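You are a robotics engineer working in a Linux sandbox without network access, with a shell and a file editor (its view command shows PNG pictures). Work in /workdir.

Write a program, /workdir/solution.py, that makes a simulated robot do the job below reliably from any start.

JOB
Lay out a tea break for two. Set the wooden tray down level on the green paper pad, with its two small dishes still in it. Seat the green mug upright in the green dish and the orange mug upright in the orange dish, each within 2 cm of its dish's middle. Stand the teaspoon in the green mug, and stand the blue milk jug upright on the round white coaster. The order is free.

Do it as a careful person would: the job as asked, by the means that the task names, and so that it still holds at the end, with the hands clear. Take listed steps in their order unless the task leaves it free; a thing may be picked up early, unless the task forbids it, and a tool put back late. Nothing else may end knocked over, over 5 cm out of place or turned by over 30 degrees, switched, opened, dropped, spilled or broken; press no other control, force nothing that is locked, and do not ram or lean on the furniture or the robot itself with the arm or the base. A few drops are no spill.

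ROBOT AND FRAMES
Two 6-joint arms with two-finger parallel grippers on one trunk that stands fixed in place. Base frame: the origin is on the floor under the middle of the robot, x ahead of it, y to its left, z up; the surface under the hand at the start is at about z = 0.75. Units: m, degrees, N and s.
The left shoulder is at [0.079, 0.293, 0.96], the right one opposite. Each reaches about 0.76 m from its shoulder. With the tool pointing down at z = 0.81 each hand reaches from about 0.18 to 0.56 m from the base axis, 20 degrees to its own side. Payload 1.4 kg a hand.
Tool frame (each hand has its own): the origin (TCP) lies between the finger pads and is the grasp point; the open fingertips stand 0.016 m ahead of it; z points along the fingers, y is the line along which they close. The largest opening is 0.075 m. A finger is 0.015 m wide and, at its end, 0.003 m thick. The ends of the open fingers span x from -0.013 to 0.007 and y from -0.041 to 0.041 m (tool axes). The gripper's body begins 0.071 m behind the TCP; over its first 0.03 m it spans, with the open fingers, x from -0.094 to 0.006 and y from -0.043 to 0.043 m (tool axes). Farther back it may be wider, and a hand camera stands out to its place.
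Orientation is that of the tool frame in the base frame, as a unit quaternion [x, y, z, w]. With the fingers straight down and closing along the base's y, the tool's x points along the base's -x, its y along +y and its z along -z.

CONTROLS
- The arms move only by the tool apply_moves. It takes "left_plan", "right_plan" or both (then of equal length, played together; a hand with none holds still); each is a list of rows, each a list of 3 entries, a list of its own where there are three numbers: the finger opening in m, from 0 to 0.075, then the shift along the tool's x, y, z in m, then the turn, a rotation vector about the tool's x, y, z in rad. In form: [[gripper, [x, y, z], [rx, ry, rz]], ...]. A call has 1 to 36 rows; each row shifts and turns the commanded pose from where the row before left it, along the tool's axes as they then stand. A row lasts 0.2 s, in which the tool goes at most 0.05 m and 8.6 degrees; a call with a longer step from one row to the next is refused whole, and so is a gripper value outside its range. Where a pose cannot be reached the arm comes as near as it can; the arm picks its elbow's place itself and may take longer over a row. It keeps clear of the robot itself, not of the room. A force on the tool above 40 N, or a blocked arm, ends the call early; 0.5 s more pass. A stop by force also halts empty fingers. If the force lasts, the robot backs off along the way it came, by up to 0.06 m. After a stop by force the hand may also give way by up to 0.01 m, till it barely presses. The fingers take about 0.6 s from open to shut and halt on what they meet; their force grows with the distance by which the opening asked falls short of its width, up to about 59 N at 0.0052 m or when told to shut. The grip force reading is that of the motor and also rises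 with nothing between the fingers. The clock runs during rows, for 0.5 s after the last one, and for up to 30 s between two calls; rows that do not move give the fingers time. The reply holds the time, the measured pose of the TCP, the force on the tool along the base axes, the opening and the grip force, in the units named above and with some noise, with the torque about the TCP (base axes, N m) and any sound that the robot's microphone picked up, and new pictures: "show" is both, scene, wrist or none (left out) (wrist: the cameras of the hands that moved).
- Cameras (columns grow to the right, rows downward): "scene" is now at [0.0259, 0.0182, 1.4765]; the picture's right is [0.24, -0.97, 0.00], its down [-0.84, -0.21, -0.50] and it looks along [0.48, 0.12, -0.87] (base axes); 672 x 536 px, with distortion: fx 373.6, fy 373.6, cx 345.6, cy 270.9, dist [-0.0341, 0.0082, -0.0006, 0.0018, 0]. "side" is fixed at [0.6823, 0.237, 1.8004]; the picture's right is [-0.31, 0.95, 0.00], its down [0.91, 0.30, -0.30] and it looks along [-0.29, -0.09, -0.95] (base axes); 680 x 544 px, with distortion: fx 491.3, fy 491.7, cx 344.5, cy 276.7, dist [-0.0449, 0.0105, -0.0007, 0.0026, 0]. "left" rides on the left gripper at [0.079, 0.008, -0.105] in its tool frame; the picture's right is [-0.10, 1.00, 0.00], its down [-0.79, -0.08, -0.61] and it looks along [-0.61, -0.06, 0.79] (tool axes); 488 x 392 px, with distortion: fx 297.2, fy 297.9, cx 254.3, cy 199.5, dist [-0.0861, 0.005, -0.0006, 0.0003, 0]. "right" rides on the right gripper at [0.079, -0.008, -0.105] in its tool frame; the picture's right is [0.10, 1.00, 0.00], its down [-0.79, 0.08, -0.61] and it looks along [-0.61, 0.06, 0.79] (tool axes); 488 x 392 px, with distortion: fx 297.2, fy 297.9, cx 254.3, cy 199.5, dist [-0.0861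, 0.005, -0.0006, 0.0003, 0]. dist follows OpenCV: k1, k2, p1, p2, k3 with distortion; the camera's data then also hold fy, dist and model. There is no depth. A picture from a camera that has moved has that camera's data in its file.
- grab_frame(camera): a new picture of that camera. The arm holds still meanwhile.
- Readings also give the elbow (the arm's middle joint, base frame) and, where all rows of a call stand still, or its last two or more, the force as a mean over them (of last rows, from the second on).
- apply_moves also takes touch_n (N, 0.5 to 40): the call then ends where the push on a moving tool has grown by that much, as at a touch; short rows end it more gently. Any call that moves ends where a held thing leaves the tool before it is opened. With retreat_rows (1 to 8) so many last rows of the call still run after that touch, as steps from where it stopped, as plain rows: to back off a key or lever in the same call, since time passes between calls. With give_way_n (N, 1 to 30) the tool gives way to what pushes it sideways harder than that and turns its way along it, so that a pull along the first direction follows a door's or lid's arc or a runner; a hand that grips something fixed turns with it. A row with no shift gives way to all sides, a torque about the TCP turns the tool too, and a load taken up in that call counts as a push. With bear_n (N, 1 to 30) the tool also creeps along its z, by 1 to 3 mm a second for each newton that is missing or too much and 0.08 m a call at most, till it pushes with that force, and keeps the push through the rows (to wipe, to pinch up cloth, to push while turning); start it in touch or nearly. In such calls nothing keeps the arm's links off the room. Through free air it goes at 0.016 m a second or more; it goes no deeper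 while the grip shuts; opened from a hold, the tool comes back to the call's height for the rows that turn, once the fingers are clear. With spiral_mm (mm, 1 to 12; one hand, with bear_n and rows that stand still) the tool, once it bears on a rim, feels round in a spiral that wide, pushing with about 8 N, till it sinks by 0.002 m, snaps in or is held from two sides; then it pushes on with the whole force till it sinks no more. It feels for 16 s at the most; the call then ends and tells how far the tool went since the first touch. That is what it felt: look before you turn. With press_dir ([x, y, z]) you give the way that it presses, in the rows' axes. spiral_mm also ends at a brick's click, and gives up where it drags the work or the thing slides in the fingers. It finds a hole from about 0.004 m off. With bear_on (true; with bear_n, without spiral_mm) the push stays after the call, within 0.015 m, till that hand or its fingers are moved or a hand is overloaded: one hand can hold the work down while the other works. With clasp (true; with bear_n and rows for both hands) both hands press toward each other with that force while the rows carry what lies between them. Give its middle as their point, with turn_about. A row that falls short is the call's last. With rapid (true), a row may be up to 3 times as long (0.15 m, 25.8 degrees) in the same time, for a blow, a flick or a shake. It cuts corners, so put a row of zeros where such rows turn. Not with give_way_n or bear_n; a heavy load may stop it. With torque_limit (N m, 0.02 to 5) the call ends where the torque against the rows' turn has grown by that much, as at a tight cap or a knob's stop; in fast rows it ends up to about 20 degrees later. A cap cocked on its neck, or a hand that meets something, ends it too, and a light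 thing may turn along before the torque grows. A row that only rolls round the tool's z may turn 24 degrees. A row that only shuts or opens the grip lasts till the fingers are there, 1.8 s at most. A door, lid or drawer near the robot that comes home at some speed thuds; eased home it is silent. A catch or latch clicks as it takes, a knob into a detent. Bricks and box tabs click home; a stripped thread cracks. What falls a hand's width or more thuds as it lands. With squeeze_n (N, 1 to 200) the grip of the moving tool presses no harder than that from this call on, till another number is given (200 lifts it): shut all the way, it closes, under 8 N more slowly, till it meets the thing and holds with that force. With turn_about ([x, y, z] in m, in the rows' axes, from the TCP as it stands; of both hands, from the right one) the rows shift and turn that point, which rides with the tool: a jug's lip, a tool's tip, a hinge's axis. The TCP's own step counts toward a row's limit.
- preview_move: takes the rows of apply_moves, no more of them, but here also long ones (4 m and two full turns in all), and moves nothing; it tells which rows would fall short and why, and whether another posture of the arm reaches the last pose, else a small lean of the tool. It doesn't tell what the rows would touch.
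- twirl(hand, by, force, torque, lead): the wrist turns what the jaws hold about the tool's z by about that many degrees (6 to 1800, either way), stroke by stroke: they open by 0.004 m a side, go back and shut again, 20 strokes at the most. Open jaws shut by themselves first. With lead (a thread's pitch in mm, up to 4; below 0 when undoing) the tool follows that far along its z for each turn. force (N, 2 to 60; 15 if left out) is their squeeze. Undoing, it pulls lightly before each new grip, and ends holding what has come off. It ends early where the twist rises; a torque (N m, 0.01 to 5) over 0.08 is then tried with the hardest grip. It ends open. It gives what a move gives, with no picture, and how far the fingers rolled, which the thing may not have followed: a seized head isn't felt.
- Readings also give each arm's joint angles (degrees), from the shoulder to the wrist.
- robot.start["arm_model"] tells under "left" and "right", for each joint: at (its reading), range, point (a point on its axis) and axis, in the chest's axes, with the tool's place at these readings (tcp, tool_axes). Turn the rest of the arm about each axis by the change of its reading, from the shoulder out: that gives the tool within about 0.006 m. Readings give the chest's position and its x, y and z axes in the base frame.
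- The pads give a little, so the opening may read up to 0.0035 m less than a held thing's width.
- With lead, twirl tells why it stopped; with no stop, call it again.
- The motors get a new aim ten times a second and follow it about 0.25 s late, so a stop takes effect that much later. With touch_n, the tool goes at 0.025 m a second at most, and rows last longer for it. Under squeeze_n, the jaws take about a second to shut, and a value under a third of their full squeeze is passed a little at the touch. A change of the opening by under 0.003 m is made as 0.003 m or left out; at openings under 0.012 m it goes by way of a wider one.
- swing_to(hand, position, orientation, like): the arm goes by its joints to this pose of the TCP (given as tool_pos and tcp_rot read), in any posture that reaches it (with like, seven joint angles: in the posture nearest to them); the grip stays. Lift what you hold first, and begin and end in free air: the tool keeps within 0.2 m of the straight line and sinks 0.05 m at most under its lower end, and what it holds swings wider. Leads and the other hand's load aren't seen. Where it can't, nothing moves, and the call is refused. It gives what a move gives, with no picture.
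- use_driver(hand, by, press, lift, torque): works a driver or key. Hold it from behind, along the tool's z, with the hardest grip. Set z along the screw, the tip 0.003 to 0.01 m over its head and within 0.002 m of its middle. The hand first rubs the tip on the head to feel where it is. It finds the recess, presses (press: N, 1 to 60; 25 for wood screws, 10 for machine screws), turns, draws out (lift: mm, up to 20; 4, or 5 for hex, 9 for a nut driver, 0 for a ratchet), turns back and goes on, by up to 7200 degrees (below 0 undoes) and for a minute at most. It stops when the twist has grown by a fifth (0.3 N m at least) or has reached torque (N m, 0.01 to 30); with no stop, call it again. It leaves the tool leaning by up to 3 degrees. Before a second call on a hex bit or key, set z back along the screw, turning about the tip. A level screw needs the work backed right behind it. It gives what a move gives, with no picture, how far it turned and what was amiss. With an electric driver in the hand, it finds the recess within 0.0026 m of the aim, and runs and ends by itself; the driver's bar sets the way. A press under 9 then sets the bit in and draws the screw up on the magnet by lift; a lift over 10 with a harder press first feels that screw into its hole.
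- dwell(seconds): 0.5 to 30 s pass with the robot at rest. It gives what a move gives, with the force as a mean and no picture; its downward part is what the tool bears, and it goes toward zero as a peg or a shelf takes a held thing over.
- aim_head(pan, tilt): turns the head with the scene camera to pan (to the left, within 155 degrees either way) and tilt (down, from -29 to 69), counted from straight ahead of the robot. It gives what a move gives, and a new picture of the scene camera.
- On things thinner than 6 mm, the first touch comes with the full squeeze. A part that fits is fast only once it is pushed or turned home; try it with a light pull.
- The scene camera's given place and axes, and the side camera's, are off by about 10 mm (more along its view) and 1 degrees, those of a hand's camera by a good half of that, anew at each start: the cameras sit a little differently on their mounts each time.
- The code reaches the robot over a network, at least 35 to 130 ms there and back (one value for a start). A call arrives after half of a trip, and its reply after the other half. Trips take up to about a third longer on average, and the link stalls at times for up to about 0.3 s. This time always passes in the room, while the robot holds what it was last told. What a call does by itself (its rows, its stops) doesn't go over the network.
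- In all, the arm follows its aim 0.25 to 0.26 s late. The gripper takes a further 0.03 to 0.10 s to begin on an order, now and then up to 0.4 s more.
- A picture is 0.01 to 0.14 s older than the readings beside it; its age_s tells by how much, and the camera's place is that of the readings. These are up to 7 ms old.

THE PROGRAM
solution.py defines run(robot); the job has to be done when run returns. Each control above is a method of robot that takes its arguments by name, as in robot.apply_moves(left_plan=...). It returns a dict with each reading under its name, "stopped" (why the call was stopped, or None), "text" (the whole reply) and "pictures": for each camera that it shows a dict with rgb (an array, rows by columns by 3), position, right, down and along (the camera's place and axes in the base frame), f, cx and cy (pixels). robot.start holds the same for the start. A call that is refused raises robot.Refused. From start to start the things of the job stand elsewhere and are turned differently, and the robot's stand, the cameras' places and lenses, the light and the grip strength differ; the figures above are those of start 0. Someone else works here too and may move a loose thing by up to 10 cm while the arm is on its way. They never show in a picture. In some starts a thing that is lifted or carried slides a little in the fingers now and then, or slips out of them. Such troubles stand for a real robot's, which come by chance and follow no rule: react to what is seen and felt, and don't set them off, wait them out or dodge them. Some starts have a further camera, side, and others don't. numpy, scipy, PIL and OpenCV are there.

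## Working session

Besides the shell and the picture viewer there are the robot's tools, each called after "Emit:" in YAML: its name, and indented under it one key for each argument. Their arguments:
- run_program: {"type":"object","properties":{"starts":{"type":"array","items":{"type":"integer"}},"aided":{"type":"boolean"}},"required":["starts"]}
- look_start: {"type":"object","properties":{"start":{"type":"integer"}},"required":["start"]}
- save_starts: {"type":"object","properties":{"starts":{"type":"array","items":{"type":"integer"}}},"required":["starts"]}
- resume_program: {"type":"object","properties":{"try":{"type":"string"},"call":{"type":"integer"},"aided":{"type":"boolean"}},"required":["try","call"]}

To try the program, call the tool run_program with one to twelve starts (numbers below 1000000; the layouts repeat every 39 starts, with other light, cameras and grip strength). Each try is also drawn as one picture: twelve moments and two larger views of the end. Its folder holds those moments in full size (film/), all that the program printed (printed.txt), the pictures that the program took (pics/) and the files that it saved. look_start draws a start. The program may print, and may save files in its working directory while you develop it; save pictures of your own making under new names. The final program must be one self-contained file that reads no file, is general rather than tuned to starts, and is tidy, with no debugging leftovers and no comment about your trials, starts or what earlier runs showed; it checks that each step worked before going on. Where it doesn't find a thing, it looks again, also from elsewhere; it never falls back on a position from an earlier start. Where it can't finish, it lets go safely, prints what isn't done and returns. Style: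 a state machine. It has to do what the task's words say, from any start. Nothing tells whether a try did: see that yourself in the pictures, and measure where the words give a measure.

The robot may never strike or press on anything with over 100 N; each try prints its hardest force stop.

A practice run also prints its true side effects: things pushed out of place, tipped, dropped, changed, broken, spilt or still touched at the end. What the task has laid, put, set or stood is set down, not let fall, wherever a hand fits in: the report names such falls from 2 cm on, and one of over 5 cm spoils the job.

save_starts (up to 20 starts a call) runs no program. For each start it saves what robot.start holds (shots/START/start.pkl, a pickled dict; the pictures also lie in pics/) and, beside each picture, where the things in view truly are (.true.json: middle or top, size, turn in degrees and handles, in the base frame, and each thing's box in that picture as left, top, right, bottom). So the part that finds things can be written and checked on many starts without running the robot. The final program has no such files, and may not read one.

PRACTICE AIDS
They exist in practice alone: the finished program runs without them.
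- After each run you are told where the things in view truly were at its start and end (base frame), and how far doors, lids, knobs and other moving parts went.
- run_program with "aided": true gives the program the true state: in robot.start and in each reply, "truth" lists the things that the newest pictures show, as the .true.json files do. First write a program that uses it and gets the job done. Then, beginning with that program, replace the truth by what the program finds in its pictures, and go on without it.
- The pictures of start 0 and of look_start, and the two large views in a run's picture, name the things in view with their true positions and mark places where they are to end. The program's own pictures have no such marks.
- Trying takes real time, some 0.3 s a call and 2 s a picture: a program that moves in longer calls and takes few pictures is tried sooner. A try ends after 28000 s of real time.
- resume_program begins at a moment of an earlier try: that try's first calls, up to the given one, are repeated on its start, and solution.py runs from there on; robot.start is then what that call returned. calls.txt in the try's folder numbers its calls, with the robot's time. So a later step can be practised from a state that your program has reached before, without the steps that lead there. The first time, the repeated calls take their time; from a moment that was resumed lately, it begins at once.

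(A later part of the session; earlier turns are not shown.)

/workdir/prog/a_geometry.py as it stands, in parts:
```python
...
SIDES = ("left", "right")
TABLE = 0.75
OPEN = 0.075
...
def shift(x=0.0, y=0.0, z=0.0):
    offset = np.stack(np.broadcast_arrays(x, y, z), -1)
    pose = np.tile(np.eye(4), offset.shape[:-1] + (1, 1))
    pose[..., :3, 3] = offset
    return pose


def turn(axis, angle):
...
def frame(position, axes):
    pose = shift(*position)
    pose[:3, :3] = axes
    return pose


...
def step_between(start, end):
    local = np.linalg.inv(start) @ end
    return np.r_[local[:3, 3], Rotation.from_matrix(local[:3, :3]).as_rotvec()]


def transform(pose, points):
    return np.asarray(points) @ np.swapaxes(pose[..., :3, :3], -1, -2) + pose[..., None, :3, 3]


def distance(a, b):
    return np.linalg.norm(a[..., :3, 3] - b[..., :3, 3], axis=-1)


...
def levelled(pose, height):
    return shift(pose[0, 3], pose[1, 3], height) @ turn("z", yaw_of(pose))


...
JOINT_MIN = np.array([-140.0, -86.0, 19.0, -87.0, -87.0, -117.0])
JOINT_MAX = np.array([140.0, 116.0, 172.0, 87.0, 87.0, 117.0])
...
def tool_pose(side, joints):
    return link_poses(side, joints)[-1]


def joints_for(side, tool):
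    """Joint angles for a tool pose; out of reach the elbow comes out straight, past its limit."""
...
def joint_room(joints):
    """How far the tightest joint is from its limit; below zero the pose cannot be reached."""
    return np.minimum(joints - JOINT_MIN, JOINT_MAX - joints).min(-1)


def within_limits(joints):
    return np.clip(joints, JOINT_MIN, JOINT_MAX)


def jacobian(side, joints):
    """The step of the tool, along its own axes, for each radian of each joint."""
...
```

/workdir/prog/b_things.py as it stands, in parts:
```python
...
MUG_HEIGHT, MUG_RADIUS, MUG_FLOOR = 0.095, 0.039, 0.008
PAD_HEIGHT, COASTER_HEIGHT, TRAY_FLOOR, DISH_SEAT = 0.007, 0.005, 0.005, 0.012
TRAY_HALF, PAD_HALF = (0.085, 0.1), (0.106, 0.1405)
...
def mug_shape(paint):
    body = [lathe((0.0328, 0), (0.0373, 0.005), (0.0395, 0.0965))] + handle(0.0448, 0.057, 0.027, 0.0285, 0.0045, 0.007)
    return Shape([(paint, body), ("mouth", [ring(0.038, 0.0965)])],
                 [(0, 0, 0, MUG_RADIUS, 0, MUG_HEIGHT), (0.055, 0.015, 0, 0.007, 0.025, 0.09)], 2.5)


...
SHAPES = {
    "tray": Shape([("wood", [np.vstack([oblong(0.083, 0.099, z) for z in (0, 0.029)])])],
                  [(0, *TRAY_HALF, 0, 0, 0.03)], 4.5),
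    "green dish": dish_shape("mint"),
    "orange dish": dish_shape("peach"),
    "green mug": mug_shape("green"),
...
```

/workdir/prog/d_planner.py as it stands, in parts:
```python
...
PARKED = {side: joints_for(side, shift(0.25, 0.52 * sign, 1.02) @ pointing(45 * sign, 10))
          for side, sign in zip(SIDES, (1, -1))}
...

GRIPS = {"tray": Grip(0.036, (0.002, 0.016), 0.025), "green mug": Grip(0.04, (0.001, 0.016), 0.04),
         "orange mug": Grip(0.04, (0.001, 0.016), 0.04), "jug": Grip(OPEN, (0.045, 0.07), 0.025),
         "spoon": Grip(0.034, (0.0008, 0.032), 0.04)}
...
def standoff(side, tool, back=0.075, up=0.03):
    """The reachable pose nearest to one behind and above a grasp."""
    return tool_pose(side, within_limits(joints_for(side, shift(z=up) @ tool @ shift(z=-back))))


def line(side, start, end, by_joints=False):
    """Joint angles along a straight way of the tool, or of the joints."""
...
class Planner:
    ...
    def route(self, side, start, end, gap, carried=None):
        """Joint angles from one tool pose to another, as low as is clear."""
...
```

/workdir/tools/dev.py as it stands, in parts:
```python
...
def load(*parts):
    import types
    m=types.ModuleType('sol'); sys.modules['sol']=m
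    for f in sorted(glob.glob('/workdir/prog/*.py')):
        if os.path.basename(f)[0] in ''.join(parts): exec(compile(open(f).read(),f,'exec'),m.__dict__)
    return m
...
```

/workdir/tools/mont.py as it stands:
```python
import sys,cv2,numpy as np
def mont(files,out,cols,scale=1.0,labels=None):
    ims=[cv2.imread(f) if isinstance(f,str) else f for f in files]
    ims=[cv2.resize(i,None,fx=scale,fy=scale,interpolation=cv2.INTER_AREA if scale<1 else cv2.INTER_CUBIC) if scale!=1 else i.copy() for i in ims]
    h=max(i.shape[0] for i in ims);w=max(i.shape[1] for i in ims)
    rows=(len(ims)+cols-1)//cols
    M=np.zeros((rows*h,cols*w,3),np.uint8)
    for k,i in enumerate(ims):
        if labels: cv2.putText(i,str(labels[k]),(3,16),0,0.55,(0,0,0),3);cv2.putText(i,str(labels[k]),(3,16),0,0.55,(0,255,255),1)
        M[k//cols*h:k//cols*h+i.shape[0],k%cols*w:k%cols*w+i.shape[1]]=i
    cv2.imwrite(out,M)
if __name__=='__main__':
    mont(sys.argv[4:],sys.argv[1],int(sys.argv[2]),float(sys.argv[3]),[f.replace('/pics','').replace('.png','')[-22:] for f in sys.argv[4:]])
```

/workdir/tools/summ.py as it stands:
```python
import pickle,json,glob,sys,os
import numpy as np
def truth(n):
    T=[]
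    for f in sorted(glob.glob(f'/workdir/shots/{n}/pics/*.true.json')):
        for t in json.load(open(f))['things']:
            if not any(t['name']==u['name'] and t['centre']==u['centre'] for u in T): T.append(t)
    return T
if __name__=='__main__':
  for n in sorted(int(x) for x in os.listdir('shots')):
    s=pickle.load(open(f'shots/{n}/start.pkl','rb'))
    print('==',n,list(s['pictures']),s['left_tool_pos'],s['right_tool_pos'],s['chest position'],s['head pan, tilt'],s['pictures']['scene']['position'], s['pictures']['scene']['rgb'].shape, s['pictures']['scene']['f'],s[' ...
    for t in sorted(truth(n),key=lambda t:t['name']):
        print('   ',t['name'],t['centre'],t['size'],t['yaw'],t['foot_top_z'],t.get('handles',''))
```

```bash
cd /workdir/prog && cat > e_arm.py <<'E'
# ---------------------------------------------------------------- moving an arm

STIFFNESS = np.array([80.0, 80.0, 80.0, 10.0, 10.0, 10.0])   # N m per radian
FAST, STEADY, SLOW, GENTLE = (0.04, 7.0), (0.022, 5.0), (0.011, 2.5), (0.005, 1.5)   # shift and turn per row


class Stopped(Exception):
    """A move was cut short by a push on the hand, or by the loss of what it held."""


class Arm:
    """Moves one arm through true poses, allowing for its reading errors, its sag and its friction."""

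    def __init__(self, robot, scene, side):
        self.robot, self.scene, self.side = robot, scene, side
        self.aim = scene.reading(side)
        self.opening = OPEN
        self.load = None          # weight and its centre in the tool frame
        self.trim = np.zeros(6)   # joint angles added to make up for what the arm fell short by
        self.reply = None

    @property
    def pose(self):
        return self.scene.pose(self.side)

    @property
    def gap(self):
        return self.scene.gap[self.side]

    def read_joints(self, poses):
        """The joint readings at which the tool truly has these poses."""
        return joints_for(self.side, poses @ np.linalg.inv(self.pose) @ self.scene.reading(self.side))

    def sag(self, joints):
        if self.load is None:
            return np.zeros(6)
        weight, centre = self.load
        force = -weight * tool_pose(self.side, joints)[2, :3]
        return np.degrees(jacobian(self.side, joints).T @ np.r_[force, np.cross(centre, force)] / STIFFNESS)

    def send(self, aims, **options):
        rows = []
        for aim in aims:
            step = step_between(self.aim, aim)
            rows.append([self.opening, step[:3].tolist(), step[3:].tolist()])
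            self.aim = aim
        for first in range(0, len(rows), 36):
            self.reply = self.robot.apply_moves(**{self.side + "_plan": rows[first:first + 36]}, **options)
            self.scene.read(self.reply)
            if self.reply["stopped"]:
                self.aim, self.trim = self.scene.reading(self.side), np.zeros(6)
                raise Stopped(self.reply["stopped"])

    def follow(self, way, pace):
        """Goes along joint angles that stand for true poses, easing in and out."""
        joints = within_limits(self.read_joints(tool_pose(self.side, way)))
        joints = joints - [self.sag(row) for row in joints] + self.trim
        present = joints_for(self.side, self.aim)
        fade = np.linspace(1, 0, len(joints))[:, None] ** 2
        joints = np.clip(joints + fade * (present - joints[0]), JOINT_MIN - (1, 1, 3, 0.5, 0.5, 0.5), JOINT_MAX + 0.5)
        poses = tool_pose(self.side, joints)
        steps = abs(np.array([step_between(a, b) for a, b in zip(poses, poses[1:])]))
        rows = np.r_[0, np.cumsum(np.max([np.linalg.norm(steps[:, :3], axis=1) / pace[0],
                                          np.degrees(np.linalg.norm(steps[:, 3:], axis=1)) / pace[1],
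                                          abs(np.diff(joints, axis=0)).max(1) / 9], axis=0) + 1e-6)]
        count = int(rows[-1]) + (3 if rows[-1] > 2 else 1)
        speed = np.minimum(np.minimum(np.arange(1, count + 1), np.arange(count, 0, -1)) / 3, 1)
        times = np.cumsum(speed) / speed.sum() * rows[-1]
        self.send(tool_pose(self.side, np.transpose([np.interp(times, rows, angle) for angle in joints.T])))

    def go(self, target, pace=SLOW):
        self.follow(line(self.side, self.pose, target), pace)

    def make_up_for(self, target):
        """Adds what the arm now falls short of a pose by to its coming moves."""
        short = within_limits(self.read_joints(target)) - joints_for(self.side, self.scene.reading(self.side))
        self.trim = np.clip(self.trim + short, -8, 8)

    def settle(self, target, tolerance=0.002, tries=3):
        for _ in range(tries):
            if distance(self.pose, target) < tolerance:
                break
            self.make_up_for(target)
            self.go(target)

    def relax(self):
        """Stops pulling or pushing: the command comes to where the tool is."""
        self.load, self.trim = None, np.zeros(6)
        self.go(self.pose)

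    def set_fingers(self, opening, squeeze=200, rows=3):
        self.opening = opening
        self.send([self.aim] * rows, squeeze_n=squeeze)


E
cat > f_job.py <<'E'
# ---------------------------------------------------------------- the job

class TeaBreak:
    def __init__(self, robot):
        self.robot = robot
        self.scene = Scene(robot.start)
        self.planner = Planner(self.scene)
        self.arms = {side: Arm(robot, self.scene, side) for side in SIDES}
        self.todo = ["tray", "green mug", "orange mug", "jug", "spoon"]
        self.plan = None

    @property
    def arm(self):
        return self.arms[self.plan.side]

    def look(self, camera):
        return self.scene.observe(self.robot.grab_frame(camera=camera), camera)

    def travel(self, arm, target, pace=FAST, carried=None):
        arm.trim = np.zeros(6)
        arm.follow(self.planner.route(arm.side, arm.pose, target, arm.opening, carried), pace)

    def park(self, arm):
        parked = tool_pose(arm.side, PARKED[arm.side])
        arm.opening = OPEN if arm.pose[2, 3] > 0.95 else arm.opening
        if distance(arm.pose, parked) > 0.04:
            self.travel(arm, parked)

    def begin(self):
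        for arm in self.arms.values():
            self.park(arm)
        self.scene.read(self.robot.aim_head(pan=self.robot.start["head pan, tilt"][0], tilt=55))
        return self.survey

    def survey(self):
        for arm in self.arms.values():
            self.park(arm)
        self.look("scene")
        while self.todo:
            self.plan = self.planner.plan(self.todo[0])
            if self.plan:
                return self.approach
            print("no plan", self.todo.pop(0))

    def approach(self):
        plan, arm = self.plan, self.arm
        arm.opening = GRIPS[plan.name].opening
        self.travel(arm, standoff(arm.side, self.scene.pose(plan.name) @ plan.grasp))
        self.look(arm.side)
        return self.grasp

    def grasp(self):
        plan, arm = self.plan, self.arm
        target = self.scene.pose(plan.name) @ plan.grasp
        near = standoff(arm.side, target, 0.03, 0.005)
        arm.go(near)
        arm.make_up_for(near)
        self.look(arm.side)
        arm.go(target)
        arm.settle(target)
        self.look(arm.side)
        if plan.name == "tray" and not np.allclose(plan.grasp, plan.hold):
            return self.draw_nearer
        return self.shut

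    def draw_nearer(self):
        plan, arm = self.plan, self.arm
        arm.set_fingers(0, squeeze=8, rows=6)
        note("pinched", arm)
        start = self.scene.pose("tray")
        step = step_between(start, plan.goal)[:3] * (1, 1, 0)
        for drawn in np.arange(0.03, 0.13, 0.01):
            end = start @ shift(*step * drawn / np.linalg.norm(step))
            if joint_room(joints_for(arm.side, shift(z=0.02) @ end @ plan.hold)) > 14:
                break
        arm.load, arm.trim = (SHAPES["tray"].weight / 2, np.zeros(3)), np.zeros(6)
        raised = shift(z=0.018) @ arm.pose
        arm.go(raised, GENTLE)
        arm.settle(raised, 0.005)
        note("raised", arm)
        arm.go(shift(z=0.018) @ end @ plan.hold, GENTLE)
        note("drawn", arm)
        self.scene.put("tray", end)
        self.look(arm.side)
        return self.shut

    def shut(self):
        plan, arm = self.plan, self.arm
        arm.set_fingers(0, squeeze=20, rows=6)
        note("shut20", arm)
        arm.set_fingers(0, squeeze=200 if plan.name == "tray" else 35, rows=2)
        note("shut", arm)
        self.scene.attach(plan.name, arm.side, np.linalg.inv(plan.hold))
        return self.lift

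    def lift(self):
        plan, arm = self.plan, self.arm
        centre = transform(self.scene.in_hand(plan.name), [(0, 0, 0.04 * (plan.name not in ("tray", "spoon")))])[0]
        arm.load, arm.trim = (SHAPES[plan.name].weight, centre), np.zeros(6)
        raised = levelled(self.scene.pose(plan.name), TABLE + GRIPS[plan.name].lift) @ plan.hold
        arm.go(raised)
        note("lift0", arm)
        arm.settle(raised, 0.006)
        note("lifted", arm)
        self.look(arm.side)
        return self.carry

    def carry(self):
        plan, arm = self.plan, self.arm
        rise = 0.105 if plan.name == "spoon" and plan.final else GRIPS[plan.name].lift
        above = shift(z=rise) @ plan.goal @ np.linalg.inv(self.scene.in_hand(plan.name))
        arm.follow(self.planner.route(arm.side, arm.pose, above, arm.gap, plan.name), STEADY if plan.name != "tray" else SLOW)
        note("carried", arm)
        arm.settle(above, 0.004, 1)
        self.look(arm.side)
        return self.set_down

    def set_down(self):
        plan, arm = self.plan, self.arm
        target = plan.goal @ np.linalg.inv(self.scene.in_hand(plan.name))
        near = shift(z=0.012) @ target
        arm.go(near)
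        arm.settle(near, 0.002, 2)
        note("near", arm)
        self.look(arm.side)
        arm.make_up_for(near)
        arm.go(shift(z=-0.008) @ target, GENTLE)
        note("down", arm)
        arm.relax()
        note("relaxed", arm)
        self.look(arm.side)
        arm.set_fingers(GRIPS[plan.name].opening if plan.name == "jug" else arm.gap + 0.02)
        note("opened", arm)
        self.scene.put(plan.name, plan.goal)
        arm.go(standoff(arm.side, arm.pose, 0.07, 0.02))
        note("away", arm)
        self.look(arm.side)
        if plan.final:
            self.todo.remove(plan.name)
        return self.survey


def run(robot):
    job = TeaBreak(robot)
    state = job.begin
    while state:
        state = state()
E
cat > ../src/stub_scene.py <<'E'
class Scene:
    def __init__(s,start):
        s.W={}; s.parent={}; s.gap={}; s.tool={}; s.read(start); s.observe(start,'scene')
    def read(s,r):
        for side in SIDES:
            s.tool[side]=frame(r[side+'_tool_pos'],Rotation.from_quat(r[side+'_tcp_rot']).as_matrix()); s.gap[side]=r[side+'_finger_gap']
    def reading(s,side): return s.tool[side]
    def known(s): return list(s.W)
    def pose(s,n):
        if n in SIDES: return s.tool[n]
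        return s.pose(s.parent[n])@s.W[n] if s.parent[n] else s.W[n]
    def in_hand(s,n): return s.W[n]
    def attach(s,n,side,T): s.parent[n]=side; s.W[n]=T
    def put(s,n,T): s.parent[n]=None; s.W[n]=T
    def observe(s,r,cam):
        prev={k:s.pose(k) for k in s.W} if len(s.W)==9 else None
        W=true_poses(r['truth'],prev)
        for k in sorted(W,key=lambda k:'dish' in k):
            if s.parent.get(k) in SIDES: continue
            if 'dish' in k:
                if s.parent['tray']: continue
                s.parent[k]='tray'; s.W[k]=np.linalg.inv(s.W['tray'])@W[k]
            else: s.put(k,W[k])
def true_poses(T,prev=None):
    out={}; tr=[t for t in T if 'tray' in t['name']]; ty=tr[0]['yaw']+90 if tr else 0
    for keys,nm,off,dy in ((('green mug','orange mug'),'mug',.0187,0),(('green dish','orange dish'),'dish',0,90),(('jug',),'jug',.0185,0),(('pad',),'pad',0,0),(('tray',),'tray',0,90),(('coaster',),'coaster',0,0),(('spoon',),'teaspoon',0,0)):
        c=sorted([t for t in T if nm in t['name']],key=lambda t:-(turn('z',-ty)[:3,:3]@t['centre'])[1])
        P=[shift(*t['centre'][:2],t['foot_top_z'][0])@turn('z',t['yaw']+dy)@shift(-off) for t in c]
        if prev and len(keys)==2:
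            if len(P)==1: keys=[min(keys,key=lambda k:distance(prev[k],P[0]))]
            elif len(P)==2 and sum(distance(prev[k],p) for k,p in zip(keys,P))>sum(distance(prev[k],p) for k,p in zip(keys,P[::-1])): P=P[::-1]
        out.update(zip(keys,P))
    return out

E
cat > ../src/devlog.py <<'E'

# ---- development harness
import pickle,traceback
LOG=[]; JOB=[]
class Spy:
    def __init__(s,r): s._r=r; s.start=r.start; s.Refused=r.Refused; LOG.append(dict(call='start',reply=r.start))
    def __getattr__(s,name):
        def f(**k):
            r=getattr(s._r,name)(**k); e=dict(call=name,args=k,reply=r)
            if JOB: e['arms']={h:(a.aim,a.trim.copy(),a.load) for h,a in JOB[0].arms.items()}
            LOG.append(e)
            if r.get('stopped'): print('   STOPPED',len(LOG)-1,r['stopped'])
            for key in r:
                if 'out of reach' in key: print('   ',len(LOG)-1,key,r[key])
            return r
        return f
def note(tag,arm):
    job=JOB[0]; plan=job.plan; r=arm.reply
    T=job.robot._r.preview_move(**{arm.side+'_plan':[[arm.opening,[0,0,0],[0,0,0]]]}).get('truth',[]) if 'truth' in r else []
    key={'green mug':'mug','orange mug':'mug'}.get(plan.name,plan.name)
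    c=sorted([t for t in r.get('truth',[]) if key in t['name']],key=lambda t:np.linalg.norm(t['centre']-arm.pose[:3,3]))[:1]
    LOG.append(dict(call='note',tag=tag,name=plan.name,side=arm.side))
    print('%3d %-6s %-8s t%.0f'%(len(LOG)-1,plan.name[:6],tag,r['t']),np.round(arm.pose[:3,3]*1000).astype(int),'aim-',np.round((arm.aim-arm.scene.reading(arm.side))[:3,3]*1000).astype(int),'gap%.1f'%(arm.gap*1000),*['%s y%d t%d z%.3f'%(t['centre'][:2],t['yaw'],t['tilt'],t['foot_top_z'][0]) for t in c])
_init=TeaBreak.__init__
def init(s,r): _init(s,r); JOB.append(s)
TeaBreak.__init__=init
_run=run
def run(robot):
    try: _run(Spy(robot))
    except Exception: traceback.print_exc(file=__import__('sys').stdout)
    finally: pickle.dump(LOG,open('log.pkl','wb'))
E
cd .. && sed -i "/preview_move/d" src/devlog.py && cat prog/a_geometry.py prog/b_things.py src/stub_scene.py prog/d_planner.py prog/e_arm.py prog/f_job.py src/devlog.py > solution.py && python3 -c "import solution"
```

```text
(no output)
```

Emit:
run_program:
  starts: [13]
  aided: true

```text
start 13: the program ran to its end; ended at 97 s after 69 calls; force stops 0; side effects: none; picture: runs/006_start13/film.png
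truly, at the start (base frame, m): finished work tray middle [0.65, 0.06, 0.765], turned -90.0 degrees; paper pad middle [0.433, 0.023, 0.753], turned -1.0 degrees; mug middle [0.394, 0.429, 0.797], turned -90.0 degrees; clay trinket dish middle [0.635, 0.104, 0.764], turned -90.0 degrees; mug middle [0.36, -0.261, 0.797], turned -90.0 degrees; clay trinket dish middle [0.665, 0.016, 0.764], turned -90.0 degrees; teaspoon middle [0.671, -0.221, 0.757], turned 142.0 degrees; milk jug middle [0.551, 0.296, 0.8], turned 0.0 degrees; coaster blank middle [0.649, 0.445, 0.752], turned -163.0 degrees
truly, at the end (base frame, m): finished work tray middle [0.437, 0.021, 0.772], turned -90.0 degrees; paper pad middle [0.433, 0.023, 0.753], turned -1.0 degrees; mug middle [0.406, 0.071, 0.827], turned 170.0 degrees; clay trinket dish middle [0.424, 0.064, 0.771], turned -90.0 degrees; mug middle [0.379, -0.216, 0.797], turned -74.0 degrees; clay trinket dish middle [0.452, -0.023, 0.771], turned -90.0 degrees; teaspoon middle [0.671, -0.221, 0.757], turned 142.0 degrees; milk jug middle [0.551, 0.296, 0.8], turned 0.0 degrees; coaster blank middle [0.649, 0.445, 0.752], turned -163.0 degrees
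t38 [352  32 787] aim- [ 0  0 -1] gap25.6 [0.437, 0.021] y-90 t0 z0.757
 39 tray   away     t41 [350  72 857] aim- [2 0 7] gap25.6 [0.437, 0.021] y-90 t0 z0.757
 50 green  shut20   t57 [357 444 836] aim- [-3  1 -2] gap6.7 [0.394, 0.43] y-88 t1 z0.750
 52 green  shut     t58 [357 444 836] aim- [-3  1 -2] gap6.3 [0.393, 0.43] y-88 t1 z0.750
 54 green  lift0    t60 [354 442 870] aim- [ 8  4 13] gap6.3 [0.389, 0.429] y-88 t1 z0.782
 56 green  lifted   t60 [358 443 878] aim- [ 7  4 13] gap6.3 [0.393, 0.431] y-88 t1 z0.791
 59 green  carried  t66 [426 104 912] aim- [ 3 -5  6] gap6.3 [0.41, 0.071] y173 t1 z0.824
 64 green  near     t69 [424 103 872] aim- [ 1 -3  3] gap5.9 [0.404, 0.072] y170 t3 z0.781
 67 green  down     t71 [426 103 869] aim- [  0  -3 -13] gap5.9 [0.407, 0.071] y169 t2 z0.779
 69 green  relaxed  t72 [426 104 869] aim- [ 0 -1  0] gap5.9 [0.407, 0.071] y169 t2 z0.779
 72 green  opened   t73 [426 103 869] aim- [ 0 -1  0] gap25.8 [0.406, 0.071] y170 t0 z0.780
 74 green  away     t76 [414 107 951] aim- [ 0 -2  7] gap25.8 [0.406, 0.071] y170 t0 z0.780
 85 orange shut20   t91 [ 327 -258  836] aim- [-2 -1 -1] gap6.5 [0.359, -0.263] y-93 t1 z0.749
 87 orange shut     t92 [ 327 -258  836] aim- [-2 -1 -1] gap6.5 [0.359, -0.263] y-93 t1 z0.749
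 89 orange lift0    t94 [ 323 -258  871] aim- [ 9  1 10] gap6.5 [0.355, -0.264] y-93 t1 z0.783
 91 orange lifted   t94 [ 326 -258  878] aim- [ 9  1 10] gap6.5 [0.358, -0.263] y-93 t1 z0.791
   STOPPED 93 stopped in row 7 (right hand): the held thing left the tool; the commanded pose is now the measured one
Traceback (most recent call last):
  File "solution.py", line 861, in run
    try: _run(Spy(robot))
         ~~~~^^^^^^^^^^^^
  File "solution.py", line 833, in run
    state = state()
  File "solution.py", line 798, in carry
    arm.follow(self.planner.route(arm.side, arm.pose, above, arm.gap, plan.name), STEADY if plan.name != "tray" else SLOW)
    ~~~~~~~~~~^^^^^^^^^^^^^^^^^^^^^^^^^^^^^^^^^^^^^^^^^^^^^^^^^^^^^^^^^^^^^^^^^^^^^^^^^^^^^^^^^^^^^^^^^^^^^^^^^^^^^^^^^^^^
  File "solution.py", line 660, in follow
    self.send(tool_pose(self.side, np.transpose([np.interp(times, rows, angle) for angle in joints.T])))
    ~~~~~~~~~^^^^^^^^^^^^^^^^^^^^^^^^^^^^^^^^^^^^^^^^^^^^^^^^^^^^^^^^^^^^^^^^^^^^^^^^^^^^^^^^^^^^^^^^^^^
  File "solution.py", line 643, in send
    raise Stopped(self.reply["stopped"])
<run_path>.Stopped: stopped in row 7 (right hand): the held thing left the tool; the commanded pose is now the measured one
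```

View /workdir/runs/006_start13/film.png

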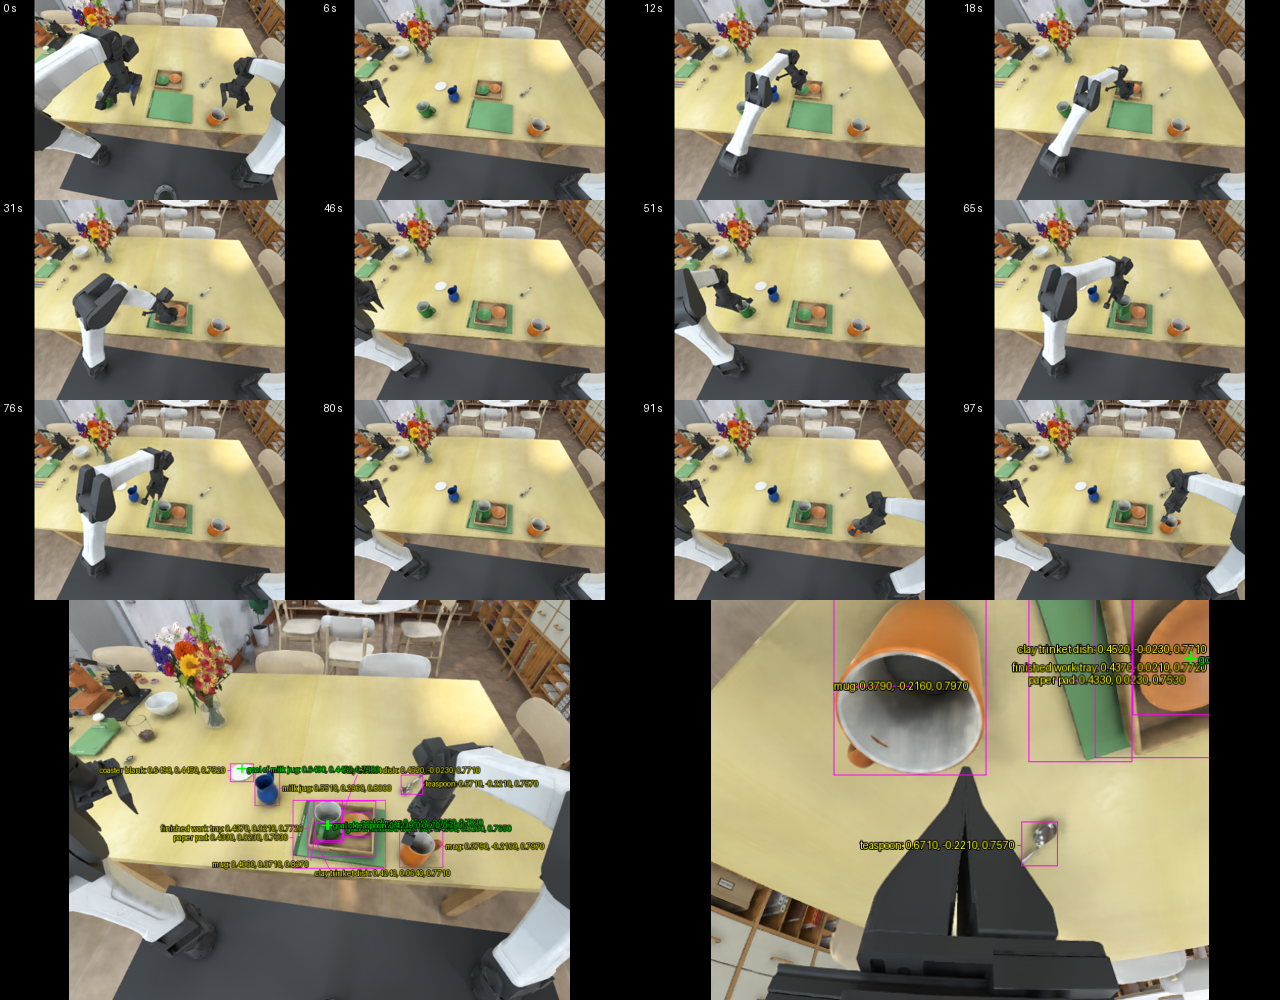

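```bash
cd /workdir && head -20 runs/006_start13/printed.txt && cat > tools/sysid.py <<'E'
from dev import *
S=load('ab')
from scipy.spatial.transform import Rotation
for run in sys.argv[1:]:
  LOG=pickle.load(open(f'runs/{run}/log.pkl','rb')); prev={}
  for i,e in enumerate(LOG):
    if e['call']!='apply_moves' or e['reply']['stopped']: continue
    side='left' if 'left_plan' in e['args'] else 'right'; r=e['reply']; aim,trim,load_=e['arms'][side]
    T=S.frame(r[side+'_tool_pos'],Rotation.from_quat(r[side+'_tcp_rot']).as_matrix()); q=S.joints_for(side,T); qc=S.joints_for(side,aim)
    sag=np.zeros(6)
    if load_:
        f=-load_[0]*T[2,:3]; sag=np.degrees(S.jacobian(side,q).T@np.r_[f,np.cross(load_[1],f)]/[80,80,80,10,10,10])
    d=qc-prev.get(side,qc); prev[side]=qc
    if abs(d).max()>1e-6: print(i,side[0],'q',np.round(q).astype(int),'dcmd',np.round(d,1),'err',np.round(q-qc,1),'sag',np.round(sag[1:],1) if load_ else '')
E
python3 tools/sysid.py 006_start13
```

```text
 15 tray   shut20   t22 [566  70 774] aim- [-3  0 -3] gap5.9 [0.649, 0.06] y-90 t0 z0.750
 17 tray   shut     t23 [566  70 774] aim- [-3  1 -3] gap5.5 [0.649, 0.06] y-90 t0 z0.750
 19 tray   lift0    t26 [572  68 801] aim- [15 -7 28] gap5.5 [0.653, 0.056] y-90 t2 z0.774
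 21 tray   lifted   t26 [566  69 801] aim- [15 -7 26] gap5.5 [0.647, 0.058] y-90 t1 z0.774
 24 tray   carried  t31 [353  32 808] aim- [12 -9 16] gap5.5 [0.437, 0.021] y-91 t1 z0.777
 29 tray   near     t34 [349  35 792] aim- [ 13 -10  10] gap5.5 [0.433, 0.025] y-91 t1 z0.760
 32 tray   down     t36 [352  32 787] aim- [11 -8 -3] gap5.5 [0.437, 0.021] y-91 t1 z0.757
 34 tray   relaxed  t37 [352  32 787] aim- [ 0  0 -1] gap5.5 [0.436, 0.021] y-90 t0 z0.757
 37 tray   opened   t38 [352  32 787] aim- [ 0  0 -1] gap25.6 [0.437, 0.021] y-90 t0 z0.757
 39 tray   away     t41 [350  72 857] aim- [2 0 7] gap25.6 [0.437, 0.021] y-90 t0 z0.757
 50 green  shut20   t57 [357 444 836] aim- [-3  1 -2] gap6.7 [0.394, 0.43] y-88 t1 z0.750
 52 green  shut     t58 [357 444 836] aim- [-3  1 -2] gap6.3 [0.393, 0.43] y-88 t1 z0.750
 54 green  lift0    t60 [354 442 870] aim- [ 8  4 13] gap6.3 [0.389, 0.429] y-88 t1 z0.782
 56 green  lifted   t60 [358 443 878] aim- [ 7  4 13] gap6.3 [0.393, 0.431] y-88 t1 z0.791
 59 green  carried  t66 [426 104 912] aim- [ 3 -5  6] gap6.3 [0.41, 0.071] y173 t1 z0.824
 64 green  near     t69 [424 103 872] aim- [ 1 -3  3] gap5.9 [0.404, 0.072] y170 t3 z0.781
 67 green  down     t71 [426 103 869] aim- [  0  -3 -13] gap5.9 [0.407, 0.071] y169 t2 z0.779
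 69 green  relaxed  t72 [426 104 869] aim- [ 0 -1  0] gap5.9 [0.407, 0.071] y169 t2 z0.779
 72 green  opened   t73 [426 103 869] aim- [ 0 -1  0] gap25.8 [0.406, 0.071] y170 t0 z0.780
 74 green  away     t76 [414 107 951] aim- [ 0 -2  7] gap25.8 [0.406, 0.071] y170 t0 z0.780
5 l q [-14  65  31  74  34  72] dcmd [-63.2  61.1 -59.6  -1.3  33.1  68.9] err [ 0.2 -1.   0.8 -0.4 -0.3 -0.4] sag 
7 l q [-17  67  41  60  34  70] dcmd [ -2.7   1.7  10.7 -14.3  -0.5  -3.2] err [ 0.2 -0.9  0.2 -0.   0.3  0.2] sag 
9 l q [-19  71  41  56  33  68] dcmd [-2.   4.4 -0.2 -4.5 -0.7 -2.3] err [ 0.3 -1.2  0.9 -0.   0.5  0.4] sag 
10 l q [-19  73  39  56  33  68] dcmd [-0.1  0.2 -0.8  0.  -0.3 -0.2] err [ 0.3 -0.  -0.9  0.7  0.8  0.6] sag 
11 l q [-19  71  41  54  33  67] dcmd [-0.  -1.1  1.9 -0.7 -0.2 -0.1] err [ 0.2 -0.3 -0.  -0.8  0.6  0.2] sag 
12 l q [-19  71  41  56  32  67] dcmd [ 0.1  0.2 -0.9  1.5  0.1  0.3] err [ 0.1 -0.6  0.4 -0.5  0.2 -0.1] sag 
18 l q [-19  69  39  57  33  68] dcmd [ 0.2 -4.9 -1.6 -1.   1.5  1. ] err [ 0.   2.3  0.7  1.9 -0.7 -0.8] sag [ 2.   1.2  3.2 -1.  -1.3]
20 l q [-19  69  40  58  33  67] dcmd [-0.  -0.3  0.5  1.1 -0.2 -0.4] err [ 0.   2.2  0.6  1.9 -0.5 -0.6] sag [ 2.   1.2  3.  -1.  -1.2]
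23 l q [-35  26 116  16  29  50] dcmd [-16.7 -42.2  77.2 -43.5  -5.3 -17. ] err [ 0.2  2.  -0.1  2.7  0.2 -0.6] sag [ 1.4  1.1  3.5 -0.3 -1.2]
26 l q [-35  26 117  13  29  50] dcmd [ 0.   1.9  0.8 -2.7 -0.  -0. ] err [ 0.1  0.3 -0.   2.5  0.3 -0.6] sag [ 1.5  1.1  3.7 -0.3 -1.3]
27 l q [-35  28 118  12  28  50] dcmd [-0.1  1.4  0.5 -0.2 -0.3 -0.2] err [ 0.1  0.4  0.5  2.1  0.2 -0.4] sag [ 1.4  1.   3.4 -0.2 -1.2]
28 l q [-35  28 118  12  28  50] dcmd [-0.  -0.1 -0.5  0.4  0.2 -0.2] err [ 0.1  0.4  1.   1.9  0.  -0.3] sag [ 1.4  1.   3.4 -0.2 -1.2]
31 l q [-35  29 118  10  28  50] dcmd [ 0.   3.1  0.5 -3.9  0.1 -0.1] err [ 0.1 -1.4  0.4  3.7  0.2 -0.9] sag [ 1.4  1.   3.5 -0.3 -1.2]
33 l q [-35  29 118  11  28  49] dcmd [ 0.1 -1.4  0.4  3.7  0.2 -0.9] err [ 0.  -0.  -0.2  0.4  0.  -0.3] sag 
38 l q [-30  17 117  29  30  55] dcmd [  5.7 -13.6  -1.9  18.6   2.    6. ] err [-0.3  1.1  0.2 -0.3 -0.4 -0.1] sag 
41 l q [49  5 90 75  1  4] dcmd [ 78.7 -10.5 -27.1  46.8 -29.7 -51.6] err [-0.5 -0.4  0.5 -0.4  0.4  0.3] sag 
43 l q [ 26  12  99  65  -9 -64] dcmd [-22.9   6.9   9.9 -11.2  -9.7 -67.5] err [ 0.  -0.1 -0.2  0.   0.2 -0. ] sag 
45 l q [ 27  16 109  50  -9 -63] dcmd [  1.2   4.5  10.6 -15.3   0.1   1.2] err [-0.4 -0.3 -0.4  0.4  0.1 -0.4] sag 
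47 l q [ 28  20 113  42  -9 -62] dcmd [ 1.1  4.1  4.  -7.8 -0.1  1.2] err [-0.3 -0.5 -0.3  0.2  0.2 -0.4] sag 
53 l q [ 28  17 109  50  -9 -62] dcmd [-0.4 -4.7 -5.8  8.6  0.5 -0.6] err [-0.1  1.6  1.1  0.1 -0.3  0. ] sag [ 0.6  0.5  0.4 -0.4  0.1]
55 l q [ 28  17 108  51  -9 -62] dcmd [ 0.1 -1.  -0.6  0.4 -0.1  0.1] err [-0.2  1.7  0.8  0.3 -0.3 -0.1] sag [ 0.6  0.5  0.5 -0.4  0.1]
58 l q [-28  32  78  59  -3 -18] dcmd [-55.8  17.  -30.3   8.7   5.9  44.2] err [ 0.1  0.1  1.2 -0.2 -0.7 -0.3] sag [ 0.7  0.5  0.3 -0.5  0.1]
60 l q [-28  34  78  59  -3 -17] dcmd [-0.2  1.6 -0.1 -0.   0.2  0.3] err [ 0.2  0.1  1.2 -0.  -0.5 -0.1] sag [ 0.7  0.5  0.2 -0.5  0.1]
62 l q [-28  35  81  54  -3 -17] dcmd [ 0.   1.2  4.5 -5.7  0.   0. ] err [ 0.2  0.2  0.   0.3 -0.4  0. ] sag [ 0.7  0.5  0.2 -0.6  0.1]
63 l q [-28  35  83  53  -3 -17] dcmd [-0.1 -0.1  1.1 -0.5 -0.3 -0.3] err [ 0.2  0.2  0.3  0.3 -0.3  0.2] sag [ 0.7  0.5  0.2 -0.5  0.1]
66 l q [-28  35  83  52  -3 -17] dcmd [-0.   1.2  2.5 -3.9 -0.1 -0.1] err [ 0.2 -0.8 -1.7  2.9 -0.4  0.3] sag [ 0.7  0.5  0.2 -0.5  0.1]
68 l q [-28  35  83  52  -3 -17] dcmd [ 0.2 -0.8 -1.7  2.9 -0.4  0.3] err [ 0.1 -0.1  0.   0.  -0.1 -0. ] sag 
73 l q [-28  31  71  69  -3 -18] dcmd [ -0.5  -5.1 -12.4  17.5  -0.2  -0.6] err [ 0.2  0.8  0.4 -0.2  0.1  0.2] sag 
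76 l q [49  5 90 75  1  4] dcmd [ 77.3 -24.8  18.4   6.3   4.1  21.9] err [-0.4 -0.3  0.5 -0.3 -0.2 -0.1] sag 
78 r q [  9  -1 114  64   9  68] dcmd [ 57.8  -6.   24.  -11.7  10.   72.4] err [-0.2 -0.5  0.3  0.1 -0.2 -0.4] sag 
80 r q [  8   3 124  48   9  67] dcmd [ -1.5   5.   11.3 -16.6  -0.1  -1.5] err [ 0.2 -0.6 -0.   0.1 -0.2  0.3] sag 
82 r q [  6   9 128  39   9  66] dcmd [-1.2  5.   4.1 -8.7  0.1 -1.3] err [ 0.1 -0.3 -0.2  0.3 -0.   0.2] sag 
88 r q [  6   5 124  48   9  66] dcmd [ 0.  -5.6 -5.9  9.3 -0.5  0.2] err [ 0.2  1.5  0.9  0.2  0.3 -0. ] sag [ 0.5  0.5  0.4  0.4 -0.1]
90 r q [  6   4 123  49   9  66] dcmd [-0.2 -1.  -0.5  0.3  0.1 -0.1] err [ 0.1  1.3  0.9  0.3  0.3 -0.1] sag [ 0.5  0.5  0.5  0.4 -0.1]
```

```bash
cd /workdir && python3 - <<'E'
p='prog/e_arm.py'; s=open(p).read()
s=s.replace("[80.0, 80.0, 80.0, 10.0, 10.0, 10.0]","[80.0, 80.0, 90.0, 15.0, 16.0, 18.0]")
open(p,'w').write(s)
p='prog/b_things.py'; s=open(p).read()
s=s.replace("0.025, 0.09)], 2.5)","0.025, 0.09)], 3.2)").replace("0, 0, 0.03)], 4.5)","0, 0, 0.03)], 4.2)").replace("0.007, 0.005, 0.005, 0.012","0.007, 0.005, 0.005, 0.017")
open(p,'w').write(s)
p='prog/f_job.py'; s=open(p).read()
s=s.replace("""    while state:
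        state = state()
""","""    while state:
        try:
            state = state()
        except Stopped:
            state = job.recover
""")
s=s.replace("""    def approach(self):""","""    def recover(self):
        arm = self.arm
        arm.load = None
        note("lost", arm)
        self.scene.put(self.plan.name, self.scene.pose(self.plan.name))
        self.look(arm.side)
        arm.set_fingers(GRIPS[self.plan.name].opening)
        arm.go(standoff(arm.side, arm.pose, 0.03, 0.07))
        self.look("scene")
        return self.survey

    def approach(self):""")
s=s.replace("""        while self.todo:
""","""        self.rounds = getattr(self, "rounds", 0) + 1
        while self.todo and self.rounds < 12:
""")
s=s.replace("""        note("shut20", arm)\n""","").replace("""        note("lift0", arm)\n""","").replace("""        note("relaxed", arm)\n""","")
open(p,'w').write(s)
E
cat prog/a_geometry.py prog/b_things.py src/stub_scene.py prog/d_planner.py prog/e_arm.py prog/f_job.py src/devlog.py > solution.py && python3 -c "import solution"
```

```text
(no output)
```

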